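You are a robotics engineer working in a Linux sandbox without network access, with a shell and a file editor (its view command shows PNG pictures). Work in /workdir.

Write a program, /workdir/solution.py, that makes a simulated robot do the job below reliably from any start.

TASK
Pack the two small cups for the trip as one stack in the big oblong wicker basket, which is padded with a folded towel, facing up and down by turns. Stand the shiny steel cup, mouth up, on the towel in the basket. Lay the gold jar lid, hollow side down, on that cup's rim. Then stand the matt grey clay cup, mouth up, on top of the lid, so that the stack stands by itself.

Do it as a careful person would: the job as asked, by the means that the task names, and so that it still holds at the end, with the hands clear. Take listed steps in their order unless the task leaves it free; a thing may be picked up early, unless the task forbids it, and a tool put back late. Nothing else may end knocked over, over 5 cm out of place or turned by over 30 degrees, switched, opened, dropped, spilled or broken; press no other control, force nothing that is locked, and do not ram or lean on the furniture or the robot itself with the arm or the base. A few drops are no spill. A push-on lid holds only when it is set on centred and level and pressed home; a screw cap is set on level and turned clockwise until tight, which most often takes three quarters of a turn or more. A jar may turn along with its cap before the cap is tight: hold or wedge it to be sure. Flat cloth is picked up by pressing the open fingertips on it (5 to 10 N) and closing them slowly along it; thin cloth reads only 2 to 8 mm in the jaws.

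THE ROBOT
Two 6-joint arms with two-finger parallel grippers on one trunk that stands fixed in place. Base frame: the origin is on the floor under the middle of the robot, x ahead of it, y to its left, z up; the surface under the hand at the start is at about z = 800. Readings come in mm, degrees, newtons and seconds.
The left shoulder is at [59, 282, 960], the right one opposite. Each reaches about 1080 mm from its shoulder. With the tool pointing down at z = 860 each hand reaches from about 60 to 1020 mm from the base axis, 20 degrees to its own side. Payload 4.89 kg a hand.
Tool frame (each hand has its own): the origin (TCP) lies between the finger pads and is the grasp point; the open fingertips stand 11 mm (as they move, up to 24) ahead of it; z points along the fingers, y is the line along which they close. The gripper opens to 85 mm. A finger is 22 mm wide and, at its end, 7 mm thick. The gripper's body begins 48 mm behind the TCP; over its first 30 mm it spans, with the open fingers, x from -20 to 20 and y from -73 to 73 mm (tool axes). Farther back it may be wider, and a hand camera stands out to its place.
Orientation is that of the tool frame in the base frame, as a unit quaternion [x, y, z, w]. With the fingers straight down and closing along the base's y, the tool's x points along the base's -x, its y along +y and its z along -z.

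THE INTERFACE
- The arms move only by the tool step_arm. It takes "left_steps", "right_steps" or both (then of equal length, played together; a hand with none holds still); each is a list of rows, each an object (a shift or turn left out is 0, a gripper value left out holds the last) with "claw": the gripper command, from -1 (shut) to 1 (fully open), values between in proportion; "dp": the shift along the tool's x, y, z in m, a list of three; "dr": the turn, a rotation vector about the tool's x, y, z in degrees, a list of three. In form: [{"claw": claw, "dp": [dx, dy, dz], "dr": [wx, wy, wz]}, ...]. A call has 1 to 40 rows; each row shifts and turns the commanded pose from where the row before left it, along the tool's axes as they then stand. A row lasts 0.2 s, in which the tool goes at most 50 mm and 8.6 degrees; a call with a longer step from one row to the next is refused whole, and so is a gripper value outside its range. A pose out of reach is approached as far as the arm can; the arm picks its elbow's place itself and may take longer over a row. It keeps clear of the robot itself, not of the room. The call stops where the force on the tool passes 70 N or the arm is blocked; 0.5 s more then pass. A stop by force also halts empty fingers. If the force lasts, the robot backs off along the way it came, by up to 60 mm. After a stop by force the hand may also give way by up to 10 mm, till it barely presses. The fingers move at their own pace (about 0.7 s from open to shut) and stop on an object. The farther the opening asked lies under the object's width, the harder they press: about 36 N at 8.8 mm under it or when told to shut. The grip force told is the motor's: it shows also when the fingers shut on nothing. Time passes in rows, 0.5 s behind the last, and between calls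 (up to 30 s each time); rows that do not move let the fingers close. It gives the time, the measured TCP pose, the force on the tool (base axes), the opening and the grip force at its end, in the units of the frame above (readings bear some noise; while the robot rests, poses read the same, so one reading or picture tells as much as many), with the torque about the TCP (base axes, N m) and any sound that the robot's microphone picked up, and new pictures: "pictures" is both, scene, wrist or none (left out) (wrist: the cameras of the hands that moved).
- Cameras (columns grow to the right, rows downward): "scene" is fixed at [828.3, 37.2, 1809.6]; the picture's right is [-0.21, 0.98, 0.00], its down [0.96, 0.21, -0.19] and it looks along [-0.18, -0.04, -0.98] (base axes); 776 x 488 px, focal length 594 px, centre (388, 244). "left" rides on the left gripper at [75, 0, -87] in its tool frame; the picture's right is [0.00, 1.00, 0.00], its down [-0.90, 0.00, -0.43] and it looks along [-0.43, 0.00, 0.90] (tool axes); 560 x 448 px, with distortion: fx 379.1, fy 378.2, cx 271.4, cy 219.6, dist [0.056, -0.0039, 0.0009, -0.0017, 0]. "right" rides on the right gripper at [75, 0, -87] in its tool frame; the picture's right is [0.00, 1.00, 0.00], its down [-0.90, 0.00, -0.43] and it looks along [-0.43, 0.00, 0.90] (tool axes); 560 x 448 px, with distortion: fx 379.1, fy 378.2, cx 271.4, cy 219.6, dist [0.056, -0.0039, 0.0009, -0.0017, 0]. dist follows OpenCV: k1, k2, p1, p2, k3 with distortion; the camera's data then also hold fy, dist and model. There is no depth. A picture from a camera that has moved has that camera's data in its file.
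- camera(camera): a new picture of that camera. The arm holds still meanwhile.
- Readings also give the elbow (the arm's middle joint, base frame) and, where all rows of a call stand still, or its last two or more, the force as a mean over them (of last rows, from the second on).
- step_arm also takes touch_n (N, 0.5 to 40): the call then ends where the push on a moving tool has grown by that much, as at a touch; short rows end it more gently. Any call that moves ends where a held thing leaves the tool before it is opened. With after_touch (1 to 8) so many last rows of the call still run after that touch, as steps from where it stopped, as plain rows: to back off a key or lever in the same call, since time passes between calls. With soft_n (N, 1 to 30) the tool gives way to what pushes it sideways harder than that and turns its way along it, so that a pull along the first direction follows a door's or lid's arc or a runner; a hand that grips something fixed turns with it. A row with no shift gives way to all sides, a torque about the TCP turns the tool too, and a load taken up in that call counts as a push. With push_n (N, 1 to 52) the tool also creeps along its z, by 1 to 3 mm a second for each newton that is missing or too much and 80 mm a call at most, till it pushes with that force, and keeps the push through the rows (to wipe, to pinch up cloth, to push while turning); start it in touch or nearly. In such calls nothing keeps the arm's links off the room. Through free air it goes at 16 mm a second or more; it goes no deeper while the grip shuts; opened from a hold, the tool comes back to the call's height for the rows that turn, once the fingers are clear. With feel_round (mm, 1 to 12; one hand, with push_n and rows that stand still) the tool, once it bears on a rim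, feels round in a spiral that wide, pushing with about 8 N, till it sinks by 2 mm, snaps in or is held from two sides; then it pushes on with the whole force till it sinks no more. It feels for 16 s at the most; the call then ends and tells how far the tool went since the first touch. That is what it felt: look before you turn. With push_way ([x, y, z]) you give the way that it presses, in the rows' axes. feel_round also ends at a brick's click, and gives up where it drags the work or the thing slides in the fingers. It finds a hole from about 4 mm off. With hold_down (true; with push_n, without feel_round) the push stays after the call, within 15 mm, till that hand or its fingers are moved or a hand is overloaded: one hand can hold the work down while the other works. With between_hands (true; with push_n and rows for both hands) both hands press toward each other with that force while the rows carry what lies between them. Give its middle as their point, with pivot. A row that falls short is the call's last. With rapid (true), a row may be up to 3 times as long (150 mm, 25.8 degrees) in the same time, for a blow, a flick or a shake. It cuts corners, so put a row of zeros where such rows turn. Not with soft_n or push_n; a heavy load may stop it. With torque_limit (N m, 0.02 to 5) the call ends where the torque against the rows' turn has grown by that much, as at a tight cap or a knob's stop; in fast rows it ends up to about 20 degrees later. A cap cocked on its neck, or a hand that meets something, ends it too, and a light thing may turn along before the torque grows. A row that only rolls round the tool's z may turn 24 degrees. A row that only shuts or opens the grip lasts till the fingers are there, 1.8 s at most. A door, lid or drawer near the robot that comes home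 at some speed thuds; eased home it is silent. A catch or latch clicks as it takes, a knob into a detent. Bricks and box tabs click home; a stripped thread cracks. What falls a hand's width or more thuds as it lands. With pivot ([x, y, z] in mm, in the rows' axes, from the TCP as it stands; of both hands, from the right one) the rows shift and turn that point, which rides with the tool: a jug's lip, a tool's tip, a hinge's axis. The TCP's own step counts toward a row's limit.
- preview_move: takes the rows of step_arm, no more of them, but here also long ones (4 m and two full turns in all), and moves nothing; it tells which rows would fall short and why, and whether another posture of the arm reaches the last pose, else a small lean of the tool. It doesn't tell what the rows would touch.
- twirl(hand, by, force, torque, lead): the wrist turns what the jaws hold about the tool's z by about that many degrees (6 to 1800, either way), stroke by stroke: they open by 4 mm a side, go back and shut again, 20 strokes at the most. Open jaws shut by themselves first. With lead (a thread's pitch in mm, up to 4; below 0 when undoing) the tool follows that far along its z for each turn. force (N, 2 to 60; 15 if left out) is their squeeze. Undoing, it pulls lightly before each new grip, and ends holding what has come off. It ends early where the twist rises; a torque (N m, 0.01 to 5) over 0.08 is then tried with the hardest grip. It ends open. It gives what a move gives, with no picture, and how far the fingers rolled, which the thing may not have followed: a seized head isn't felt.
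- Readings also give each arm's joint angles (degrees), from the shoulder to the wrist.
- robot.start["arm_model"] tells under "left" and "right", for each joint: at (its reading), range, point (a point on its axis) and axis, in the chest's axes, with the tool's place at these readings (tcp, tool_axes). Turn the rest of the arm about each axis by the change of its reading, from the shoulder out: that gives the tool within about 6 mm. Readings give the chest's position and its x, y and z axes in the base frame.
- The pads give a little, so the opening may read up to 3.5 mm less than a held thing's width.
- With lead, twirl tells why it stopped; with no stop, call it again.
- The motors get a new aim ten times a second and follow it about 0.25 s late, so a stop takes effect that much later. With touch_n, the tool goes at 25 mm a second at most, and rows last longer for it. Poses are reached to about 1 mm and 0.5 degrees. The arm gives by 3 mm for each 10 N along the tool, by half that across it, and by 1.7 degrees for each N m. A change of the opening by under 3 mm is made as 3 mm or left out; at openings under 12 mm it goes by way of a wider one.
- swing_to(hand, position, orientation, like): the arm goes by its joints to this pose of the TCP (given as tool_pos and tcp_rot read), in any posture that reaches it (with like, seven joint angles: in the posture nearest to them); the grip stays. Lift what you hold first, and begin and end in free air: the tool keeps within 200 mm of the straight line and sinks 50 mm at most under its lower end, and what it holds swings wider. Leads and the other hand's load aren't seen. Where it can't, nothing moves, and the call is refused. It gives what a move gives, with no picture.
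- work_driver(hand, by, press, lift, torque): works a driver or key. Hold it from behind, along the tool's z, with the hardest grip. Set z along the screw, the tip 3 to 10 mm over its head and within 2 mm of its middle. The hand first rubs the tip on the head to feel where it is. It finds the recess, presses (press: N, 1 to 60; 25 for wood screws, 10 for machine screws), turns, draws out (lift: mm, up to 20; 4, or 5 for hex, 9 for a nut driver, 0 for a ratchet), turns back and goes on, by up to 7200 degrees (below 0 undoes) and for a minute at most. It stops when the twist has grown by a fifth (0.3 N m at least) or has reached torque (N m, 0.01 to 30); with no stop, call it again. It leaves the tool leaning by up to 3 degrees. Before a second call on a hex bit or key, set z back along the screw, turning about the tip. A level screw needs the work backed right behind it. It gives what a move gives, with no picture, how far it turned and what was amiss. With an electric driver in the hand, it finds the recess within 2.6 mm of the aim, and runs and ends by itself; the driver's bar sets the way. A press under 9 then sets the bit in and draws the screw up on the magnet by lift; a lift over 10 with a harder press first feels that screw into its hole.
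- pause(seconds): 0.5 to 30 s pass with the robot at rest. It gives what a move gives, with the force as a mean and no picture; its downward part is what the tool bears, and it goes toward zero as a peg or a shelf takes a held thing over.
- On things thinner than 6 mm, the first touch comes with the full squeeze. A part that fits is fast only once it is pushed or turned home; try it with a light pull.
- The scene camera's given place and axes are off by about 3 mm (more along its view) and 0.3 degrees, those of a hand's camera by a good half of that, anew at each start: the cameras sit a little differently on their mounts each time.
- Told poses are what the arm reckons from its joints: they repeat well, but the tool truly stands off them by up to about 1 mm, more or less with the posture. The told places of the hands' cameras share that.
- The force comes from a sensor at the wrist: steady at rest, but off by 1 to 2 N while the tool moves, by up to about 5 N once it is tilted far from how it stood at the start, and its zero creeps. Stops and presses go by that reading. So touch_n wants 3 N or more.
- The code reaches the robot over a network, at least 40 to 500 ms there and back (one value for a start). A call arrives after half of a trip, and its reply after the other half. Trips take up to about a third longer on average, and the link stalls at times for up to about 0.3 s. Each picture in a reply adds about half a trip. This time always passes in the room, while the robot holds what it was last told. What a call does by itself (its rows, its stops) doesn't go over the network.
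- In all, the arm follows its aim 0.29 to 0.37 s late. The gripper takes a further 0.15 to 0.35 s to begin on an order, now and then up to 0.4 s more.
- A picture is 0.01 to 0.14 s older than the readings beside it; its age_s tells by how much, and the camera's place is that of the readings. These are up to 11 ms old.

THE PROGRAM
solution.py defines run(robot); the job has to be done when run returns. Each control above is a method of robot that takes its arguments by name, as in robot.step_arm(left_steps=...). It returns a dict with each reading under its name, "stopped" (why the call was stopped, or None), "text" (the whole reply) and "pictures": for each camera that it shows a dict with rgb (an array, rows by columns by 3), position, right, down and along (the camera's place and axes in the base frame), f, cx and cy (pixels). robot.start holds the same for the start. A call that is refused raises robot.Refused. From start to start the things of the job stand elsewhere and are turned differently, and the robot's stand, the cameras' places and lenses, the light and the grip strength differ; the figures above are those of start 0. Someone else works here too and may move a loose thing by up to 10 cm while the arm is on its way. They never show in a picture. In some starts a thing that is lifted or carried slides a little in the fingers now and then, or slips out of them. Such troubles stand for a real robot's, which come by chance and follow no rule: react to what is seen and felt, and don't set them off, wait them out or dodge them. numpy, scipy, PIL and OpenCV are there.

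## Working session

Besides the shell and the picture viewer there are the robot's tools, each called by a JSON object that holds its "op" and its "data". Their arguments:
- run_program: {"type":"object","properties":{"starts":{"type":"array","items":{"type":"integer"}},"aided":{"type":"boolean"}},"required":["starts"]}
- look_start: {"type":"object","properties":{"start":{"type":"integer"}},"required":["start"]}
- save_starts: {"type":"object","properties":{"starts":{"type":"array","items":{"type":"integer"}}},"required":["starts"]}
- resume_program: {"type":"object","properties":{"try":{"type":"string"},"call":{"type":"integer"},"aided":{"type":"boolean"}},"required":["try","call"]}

Start 0 reads:
clock: 0.0
left_tool_pos: [602.6, 282.4, 1055.8]
left_tcp_rot: [0.0, 1.0, 0.0, 0.0]
left_force: [0.0, 0.0, 0.0]
left_moment: [0.0, 0.0, 0.0]
left_gripper_width: 85.1
left_grip_force: 0.1
left_joint angles: [0.4, 8.1, 0.0, 94.0, 102.2, 90.0, 0.4]
left_elbow: [120.1, 412.7, 1380.9]
right_tool_pos: [497.8, -257.1, 1104.8]
right_tcp_rot: [0.0, 1.0, 0.0, 0.0]
right_force: [0.0, 0.0, 0.0]
right_moment: [0.0, 0.0, 0.0]
right_gripper_width: 85.1
right_grip_force: 0.2
right_joint angles: [3.7, -5.8, 0.0, 101.0, 95.3, 90.0, 3.7]
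right_elbow: [17.0, -416.1, 1382.9]
chest position: [0.0, -0.1, 960.1]
chest axes: [[1.0, 0.0, 0.0], [0.0, 1.0, 0.0], [0.0, 0.0, 1.0]]
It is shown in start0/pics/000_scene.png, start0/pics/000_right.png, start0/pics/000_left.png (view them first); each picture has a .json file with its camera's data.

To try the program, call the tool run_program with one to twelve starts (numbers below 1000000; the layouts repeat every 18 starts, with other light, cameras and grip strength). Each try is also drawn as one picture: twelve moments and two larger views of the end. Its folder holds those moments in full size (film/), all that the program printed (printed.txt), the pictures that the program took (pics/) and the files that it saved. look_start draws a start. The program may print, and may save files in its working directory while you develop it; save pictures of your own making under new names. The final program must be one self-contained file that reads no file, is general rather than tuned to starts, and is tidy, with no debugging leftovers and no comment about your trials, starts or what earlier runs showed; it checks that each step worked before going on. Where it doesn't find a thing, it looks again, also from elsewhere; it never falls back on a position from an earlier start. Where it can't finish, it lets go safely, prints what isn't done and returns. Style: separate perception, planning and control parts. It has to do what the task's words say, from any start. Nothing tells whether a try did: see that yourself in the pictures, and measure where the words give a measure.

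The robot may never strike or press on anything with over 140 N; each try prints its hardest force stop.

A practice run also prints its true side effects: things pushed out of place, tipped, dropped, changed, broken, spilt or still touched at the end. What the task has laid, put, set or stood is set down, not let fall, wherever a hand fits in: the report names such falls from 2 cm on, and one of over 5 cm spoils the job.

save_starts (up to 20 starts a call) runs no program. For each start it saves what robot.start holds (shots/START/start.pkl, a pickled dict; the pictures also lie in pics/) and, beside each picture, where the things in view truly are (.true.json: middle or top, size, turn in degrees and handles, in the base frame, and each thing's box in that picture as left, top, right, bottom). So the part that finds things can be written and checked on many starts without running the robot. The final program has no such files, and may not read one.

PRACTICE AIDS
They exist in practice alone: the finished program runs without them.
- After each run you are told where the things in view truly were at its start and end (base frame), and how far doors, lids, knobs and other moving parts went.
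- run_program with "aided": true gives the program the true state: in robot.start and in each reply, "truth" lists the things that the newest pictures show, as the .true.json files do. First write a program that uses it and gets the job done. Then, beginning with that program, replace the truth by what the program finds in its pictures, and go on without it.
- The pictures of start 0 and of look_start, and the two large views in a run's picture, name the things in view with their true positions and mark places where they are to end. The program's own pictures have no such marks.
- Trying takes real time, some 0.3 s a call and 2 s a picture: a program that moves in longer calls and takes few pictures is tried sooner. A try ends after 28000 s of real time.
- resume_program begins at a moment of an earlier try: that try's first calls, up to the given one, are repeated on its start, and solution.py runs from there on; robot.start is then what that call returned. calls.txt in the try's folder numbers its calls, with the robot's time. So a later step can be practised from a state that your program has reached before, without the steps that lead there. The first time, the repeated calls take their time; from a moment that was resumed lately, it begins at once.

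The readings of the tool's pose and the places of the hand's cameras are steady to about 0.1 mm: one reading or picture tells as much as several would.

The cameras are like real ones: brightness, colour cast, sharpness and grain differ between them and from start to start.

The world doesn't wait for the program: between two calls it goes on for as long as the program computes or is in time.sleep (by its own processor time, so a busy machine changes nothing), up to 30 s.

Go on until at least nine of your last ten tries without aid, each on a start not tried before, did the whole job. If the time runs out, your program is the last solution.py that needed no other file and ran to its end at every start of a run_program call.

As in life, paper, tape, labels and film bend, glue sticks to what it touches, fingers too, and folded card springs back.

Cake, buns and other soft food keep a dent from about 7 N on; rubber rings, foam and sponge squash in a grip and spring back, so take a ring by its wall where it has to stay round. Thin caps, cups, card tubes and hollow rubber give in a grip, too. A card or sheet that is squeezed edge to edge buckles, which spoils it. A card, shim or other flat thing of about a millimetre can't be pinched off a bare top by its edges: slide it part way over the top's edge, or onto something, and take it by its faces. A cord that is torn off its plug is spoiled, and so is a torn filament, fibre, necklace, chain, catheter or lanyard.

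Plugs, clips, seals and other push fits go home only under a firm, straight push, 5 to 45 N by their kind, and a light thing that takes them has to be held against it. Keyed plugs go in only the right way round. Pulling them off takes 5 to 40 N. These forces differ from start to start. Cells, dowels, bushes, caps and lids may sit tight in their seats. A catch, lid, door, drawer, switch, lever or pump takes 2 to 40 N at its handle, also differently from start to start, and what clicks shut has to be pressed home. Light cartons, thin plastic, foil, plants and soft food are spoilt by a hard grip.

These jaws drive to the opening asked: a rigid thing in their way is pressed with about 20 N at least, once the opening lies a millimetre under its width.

```bash
cd /workdir; ls -laR . | head -50; cat start0/pics/*.json; nproc; python3 -V; python3 -c "import cv2, numpy, scipy; print(cv2.__version__, numpy.__version__, scipy.__version__)"
```

```text
.:
total 16
drwxr-xr-x  4 agent agent 4096 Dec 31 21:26 .
drwxr-xr-x 22 root  root  4096 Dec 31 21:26 ..
drwxr-xr-x  2 agent agent 4096 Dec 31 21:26 pics
drwxr-xr-x  3 agent agent 4096 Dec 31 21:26 start0

./pics:
total 8
drwxr-xr-x 2 agent agent 4096 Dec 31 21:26 .
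drwxr-xr-x 4 agent agent 4096 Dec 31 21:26 ..

./start0:
total 12
drwxr-xr-x 3 agent agent 4096 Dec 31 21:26 .
drwxr-xr-x 4 agent agent 4096 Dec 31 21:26 ..
drwxr-xr-x 2 agent agent 4096 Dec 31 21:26 pics

./start0/pics:
total 1324
drwxr-xr-x 2 agent agent   4096 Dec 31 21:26 .
drwxr-xr-x 3 agent agent   4096 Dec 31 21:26 ..
-rw-r--r-- 1 agent agent    272 Jan  1  1970 000_left.json
-rw-r--r-- 1 agent agent 342423 Jan  1  1970 000_left.png
-rw-r--r-- 1 agent agent    274 Jan  1  1970 000_right.json
-rw-r--r-- 1 agent agent 356128 Jan  1  1970 000_right.png
-rw-r--r-- 1 agent agent    194 Jan  1  1970 000_scene.json
-rw-r--r-- 1 agent agent 633890 Jan  1  1970 000_scene.png
{"position": [526.6, 282.6, 1142.0], "right": [0.0003, 1.0, -0.0013], "down": [0.9024, 0.0002, 0.4309], "along": [0.4309, -0.0013, -0.9024], "f": 379.1, "cx": 271.4, "cy": 219.6, "fy": 378.2, "dist": [0.056, -0.0039, 0.0009, -0.0017, 0], "model": "radial", "age_s": 0.034}{"position": [423.4, -257.8, 1191.8], "right": [0.0009, 1.0, -0.0007], "down": [0.9025, -0.0006, 0.4308], "along": [0.4308, -0.0011, -0.9025], "f": 379.1, "cx": 271.4, "cy": 219.6, "fy": 378.2, "dist": [0.056, -0.0039, 0.0009, -0.0017, 0], "model": "radial", "age_s": 0.037}{"position": [828.3, 37.2, 1809.6], "right": [-0.2118, 0.9773, 0.0], "down": [0.9602, 0.2081, -0.186], "along": [-0.1818, -0.0394, -0.9825], "f": 593.6, "cx": 388.0, "cy": 244.0, "age_s": 0.065}2
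Python 3.13.15
4.12.0 2.3.5 1.16.1
```

View /workdir/start0/pics/000_scene.png

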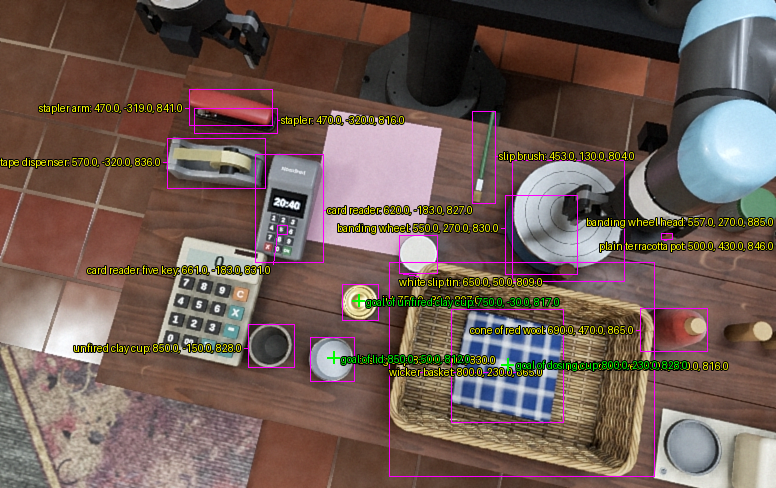

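View /workdir/start0/pics/000_right.png

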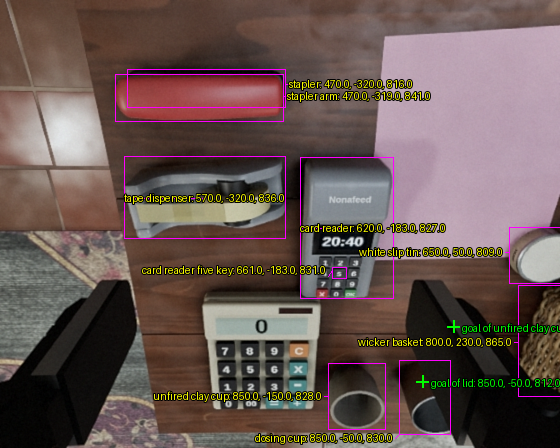

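View /workdir/start0/pics/000_left.png

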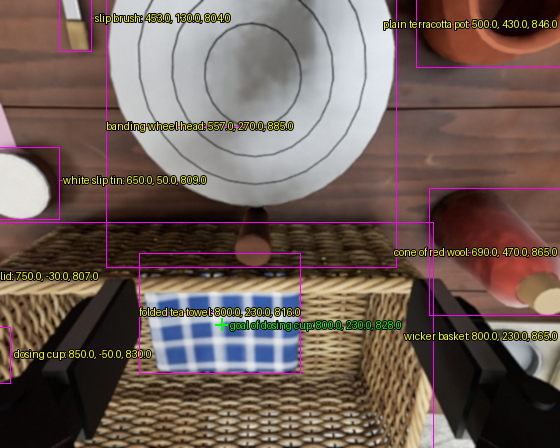

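{"op": "save_starts", "data": {"starts": [0,1,2,3,4,5,6,7,8,9,10,11,12,13,14,15,16,17]}}

```text
shots/0: start.pkl, pics/000_scene.true.json, pics/000_right.true.json, pics/000_left.true.json
shots/1: start.pkl, pics/000_scene.true.json, pics/000_right.true.json, pics/000_left.true.json
shots/2: start.pkl, pics/000_scene.true.json, pics/000_right.true.json, pics/000_left.true.json
shots/3: start.pkl, pics/000_scene.true.json, pics/000_right.true.json, pics/000_left.true.json
shots/4: start.pkl, pics/000_scene.true.json, pics/000_right.true.json, pics/000_left.true.json
shots/5: start.pkl, pics/000_scene.true.json, pics/000_right.true.json, pics/000_left.true.json
shots/6: start.pkl, pics/000_scene.true.json, pics/000_right.true.json, pics/000_left.true.json
shots/7: start.pkl, pics/000_scene.true.json, pics/000_right.true.json, pics/000_left.true.json
shots/8: start.pkl, pics/000_scene.true.json, pics/000_right.true.json, pics/000_left.true.json
shots/9: start.pkl, pics/000_scene.true.json, pics/000_right.true.json, pics/000_left.true.json
shots/10: start.pkl, pics/000_scene.true.json, pics/000_right.true.json, pics/000_left.true.json
shots/11: start.pkl, pics/000_scene.true.json, pics/000_right.true.json, pics/000_left.true.json
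shots/12: start.pkl, pics/000_scene.true.json, pics/000_right.true.json, pics/000_left.true.json
shots/13: start.pkl, pics/000_scene.true.json, pics/000_right.true.json, pics/000_left.true.json
shots/14: start.pkl, pics/000_scene.true.json, pics/000_right.true.json, pics/000_left.true.json
shots/15: start.pkl, pics/000_scene.true.json, pics/000_right.true.json, pics/000_left.true.json
shots/16: start.pkl, pics/000_scene.true.json, pics/000_right.true.json, pics/000_left.true.json
shots/17: start.pkl, pics/000_scene.true.json, pics/000_right.true.json, pics/000_left.true.json
```

```bash
cd /workdir; ls shots/0 shots/0/pics; cat shots/0/pics/000_scene.true.json; python3 -c "
import pickle
d=pickle.load(open('shots/0/start.pkl','rb'))
for k,v in d.items():
    if k=='pictures':
        for c,p in v.items(): print(c,{a:(b if a!='rgb' else b.shape) for a,b in p.items()})
    else: print(k,repr(v))
"
```

```text
shots/0:
pics
start.pkl

shots/0/pics:
000_left.json
000_left.png
000_left.true.json
000_right.json
000_right.png
000_right.true.json
000_scene.json
000_scene.png
000_scene.true.json
{"time_s": 0.0, "things": [{"name": "dosing cup", "centre": [850.0, -50.0, 830.0], "size": [68.0, 66.0, 60.0], "yaw": 0.0, "tilt": 0, "foot_top_z": [800.0, 860.0], "box": [310, 337, 354, 381]}, {"name": "folded tea towel", "centre": [800.0, 230.0, 816.0], "size": [158.0, 164.0, 17.0], "yaw": 0.0, "tilt": 0, "foot_top_z": [807.0, 825.0], "box": [451, 309, 563, 422]}, {"name": "lid", "centre": [750.0, -30.0, 807.0], "size": [61.0, 61.0, 14.0], "yaw": 0.0, "tilt": 0, "foot_top_z": [800.0, 814.0], "box": [342, 284, 378, 320]}, {"name": "unfired clay cup", "centre": [850.0, -150.0, 828.0], "size": [68.0, 65.0, 55.0], "yaw": 0.0, "tilt": 0, "foot_top_z": [800.0, 855.0], "box": [248, 324, 294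, 367]}, {"name": "banding wheel head", "centre": [557.0, 270.0, 885.0], "handles": [[650.0, 270.0, 909.0]], "moves": "turns", "axis": [0.0, 0.0, -1.0], "pivot": [550.0, 270.0, 861.0], "now": -0.0, "shut_open": [0.0, 360.0], "box": [512, 160, 624, 281]}, {"name": "banding wheel", "centre": [550.0, 270.0, 830.0], "size": [170.0, 170.0, 60.0], "yaw": 90.0, "tilt": 0, "foot_top_z": [800.0, 860.0], "box": [505, 195, 577, 274]}, {"name": "stapler arm", "centre": [470.0, -319.0, 841.0], "handles": [[470.0, -360.0, 856.0]], "moves": "turns", "axis": [1.0, 0.0, 0.0], "pivot": [470.0, -261.0, 824.0], "now": -0.0, "shut_open": [0.0, 9.0], "box": [189, 89, 272, 125]}, {"name": "plain terracotta pot", "centre": [500.0, 430.0, 846.0], "size": [92.0, 88.0, 92.0], "yaw": 0.0, "tilt": 0, "foot_top_z": [800.0, 892.0], "box": [661, 233, 672, 239]}, {"name": "cone of red wool", "centre": [690.0, 470.0, 865.0], "size": [72.0, 72.0, 130.0], "yaw": 0.0, "tilt": 0, "foot_top_z": [800.0, 930.0], "box": [640, 308, 707, 351]}, {"name": "wicker basket", "centre": [800.0, 230.0, 865.0], "size": [360.0, 250.0, 130.0], "yaw": 90.0, "tilt": 0, "foot_top_z": [800.0, 930.0], "box": [389, 262, 654, 476]}, {"name": "stapler", "centre": [470.0, -320.0, 816.0], "size": [150.0, 38.0, 32.0], "yaw": 90.0, "tilt": 0, "foot_top_z": [800.0, 832.0], "box": [194, 108, 277, 133]}, {"name": "tape dispenser", "centre": [570.0, -320.0, 836.0], "size": [150.0, 58.0, 72.0], "yaw": 95.0, "tilt": 0, "foot_top_z": [800.0, 872.0], "box": [167, 138, 265, 188]}, {"name": "card reader", "centre": [620.0, -183.0, 827.0], "size": [80.0, 170.0, 53.0], "yaw": 90.0, "tilt": 0, "foot_top_z": [800.0, 853.0], "box": [255, 154, 323, 262]}, {"name": "slip brush", "centre": [453.0, 130.0, 804.0], "size": [170.0, 14.0, 8.0], "yaw": 0.0, "tilt":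 0, "foot_top_z": [800.0, 808.0], "box": [472, 111, 495, 203]}, {"name": "card reader five key", "centre": [661.0, -183.0, 831.0], "handles": [[661.0, -183.0, 832.0]], "moves": "slides", "axis": [-0.19, 0.0, -0.98], "now": -0.0, "shut_open": [0.0, 2.0], "box": [277, 225, 287, 234]}, {"name": "white slip tin", "centre": [650.0, 50.0, 809.0], "size": [64.0, 64.0, 18.0], "yaw": 0.0, "tilt": 0, "foot_top_z": [800.0, 818.0], "box": [399, 235, 437, 273]}]}stopped None
text 'clock: 0.0\nleft_tool_pos: [602.6, 282.4, 1055.8]\nleft_tcp_rot: [0.0, 1.0, 0.0, 0.0]\nleft_force: [0.0, 0.0, 0.0]\nleft_moment: [0.0, 0.0, 0.0]\nleft_gripper_width: 85.1\nleft_grip_force: 0.1\nleft_joint angles: [0.4, 8.1, 0.0, 94.0, 102.2, 90.0, 0.4]\nleft_elbow: [120.1, 412.7, 1380.9]\nright_tool_pos: [497.8, -257.1, 1104.8]\nright_tcp_rot: [0.0, 1.0, 0.0, 0.0]\nright_force: [0.0, 0.0, 0.0]\nright_moment: [0.0, 0.0, 0.0]\nright_gripper_width: 85.1\nright_grip_force: 0.2\nright_joint angles: [3.7, -5.8, 0.0, 101.0, 95.3, 90.0, 3.7]\nright_elbow: [17.0, -416.1, 1382.9]\nchest position: [0.0, -0.1, 960.1]\nchest axes: [[1.0, 0.0, 0.0], [0.0, 1.0, 0.0], [0.0, 0.0, 1.0]]'
clock 0.0
left_tool_pos [602.6, 282.4, 1055.8]
left_tcp_rot [0.0, 1.0, 0.0, 0.0]
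left_force [0.0, 0.0, 0.0]
left_moment [0.0, 0.0, 0.0]
left_gripper_width 85.1
left_grip_force 0.1
left_joint angles [0.4, 8.1, 0.0, 94.0, 102.2, 90.0, 0.4]
left_elbow [120.1, 412.7, 1380.9]
right_tool_pos [497.8, -257.1, 1104.8]
right_tcp_rot [0.0, 1.0, 0.0, 0.0]
right_force [0.0, 0.0, 0.0]
right_moment [0.0, 0.0, 0.0]
right_gripper_width 85.1
right_grip_force 0.2
right_joint angles [3.7, -5.8, 0.0, 101.0, 95.3, 90.0, 3.7]
right_elbow [17.0, -416.1, 1382.9]
chest position [0.0, -0.1, 960.1]
chest axes [[1.0, 0.0, 0.0], [0.0, 1.0, 0.0], [0.0, 0.0, 1.0]]
scene {'position': array([ 828.3,   37.2, 1809.6]), 'right': array([-0.2118,  0.9773,  0.    ]), 'down': array([ 0.9602,  0.2081, -0.186 ]), 'along': array([-0.1818, -0.0394, -0.9825]), 'f': 593.6, 'cx': 388.0, 'cy': 244.0, 'age_s': 0.065, 'rgb': (488, 776, 3)}
right {'position': array([ 423.4, -257.8, 1191.8]), 'right': array([ 9.e-04,  1.e+00, -7.e-04]), 'down': array([ 9.025e-01, -6.000e-04,  4.308e-01]), 'along': array([ 0.4308, -0.0011, -0.9025]), 'f': 379.1, 'cx': 271.4, 'cy': 219.6, 'fy': 378.2, 'dist': array([ 0.056 , -0.0039,  0.0009, -0.0017,  0.    ]), 'model': 'radial', 'age_s': 0.037, 'rgb': (448, 560, 3)}
left {'position': array([ 526.6,  282.6, 1142. ]), 'right': array([ 3.0e-04,  1.0e+00, -1.3e-03]), 'down': array([9.024e-01, 2.000e-04, 4.309e-01]), 'along': array([ 0.4309, -0.0013, -0.9024]), 'f': 379.1, 'cx': 271.4, 'cy': 219.6, 'fy': 378.2, 'dist': array([ 0.056 , -0.0039,  0.0009, -0.0017,  0.    ]), 'model': 'radial', 'age_s': 0.034, 'rgb': (448, 560, 3)}
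arm_model {'left': {'at': [0.37, 8.14, 0.0, 94.03, 102.18, 89.99, 0.4], 'range': [[-170.0, 170.0], [-95.0, 112.0], [0.0, 0.0], [2.0, 164.0], [-66.0, 273.0], [-170.0, 170.0], [-175.0, 175.0]], 'point': [[60.0, 420.0, 0.0], [59.1, 282.0, 0.0], [59.1, 282.0, 0.0], [120.1, 412.6, 420.7], [503.3, 410.1, 338.1], [502.5, 283.2, 338.1], [602.5, 282.5, 238.1]], 'axis': [[0.0, 0.0, -1.0], [0.0064, 1.0, 0.0], [0.0, 0.0, 0.0], [0.0064, 1.0, 0.0], [-0.0064, -1.0, 0.0], [1.0, -0.0064, 0.0001], [-0.0001, 0.0002, 1.0]], 'slides': [False, False, False, False, False, False, False], 'tcp': [602.5, 282.5, 96.0], 'tool_axes': [[-1.0, -0.0005, -0.0001], [-0.0005, 1.0, -0.0002], [0.0001, -0.0002, -1.0]]}, 'right': {'at': [3.71, -5.8, 0.0, 101.05, 95.25, 89.98, 3.71], 'range': [[-170.0, 170.0], [-95.0, 112.0], [0.0, 0.0], [2.0, 164.0], [-66.0, 273.0], [-170.0, 170.0], [-175.0, 175.0]], 'point': [[60.0, -420.0, 0.0], [51.1, -282.3, 0.0], [51.1, -282.3, 0.0], [16.7, -415.8, 422.8], [406.2, -390.5, 387.0], [398.0, -263.8, 387.0], [497.8, -257.3, 287.0]], 'axis': [[0.0, 0.0, 1.0], [-0.0647, 0.9979, 0.0], [0.0, 0.0, 0.0], [-0.0647, 0.9979, 0.0], [0.0647, -0.9979, 0.0], [-0.9979, -0.0647, 0.0], [0.0, 0.0003, -1.0]], 'slides': [False, False, False, False, False, False, False], 'tcp': [497.8, -257.2, 144.9], 'tool_axes': [[-1.0, -0.0001, 0.0], [-0.0001, 1.0, 0.0003], [0.0, 0.0003, -1.0]]}}
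```

```bash
cd /workdir; mkdir -p tmp; python3 -c "
import pickle, numpy as np
from PIL import Image, ImageDraw
for g in range(3):
    ims=[]
    for s in range(g*6,g*6+6):
        d=pickle.load(open(f'shots/{s}/start.pkl','rb'))
        im=Image.fromarray(d['pictures']['scene']['rgb']); ImageDraw.Draw(im).text((5,5),str(s),fill=(255,255,0)); ims.append(np.array(im))
    print([i.shape for i in ims])
    H=max(i.shape[0] for i in ims);W=max(i.shape[1] for i in ims)
    o=np.zeros((H*3,W*2,3),np.uint8)
    for k,i in enumerate(ims): o[(k//2)*H:(k//2)*H+i.shape[0],(k%2)*W:(k%2)*W+i.shape[1]]=i
    Image.fromarray(o).save(f'tmp/scenes{g}.png')
"
```

```text
[(488, 776, 3), (488, 776, 3), (488, 776, 3), (488, 776, 3), (488, 776, 3), (488, 776, 3)]
[(488, 776, 3), (488, 776, 3), (488, 776, 3), (488, 776, 3), (488, 776, 3), (488, 776, 3)]
[(488, 776, 3), (488, 776, 3), (488, 776, 3), (488, 776, 3), (488, 776, 3), (488, 776, 3)]
```

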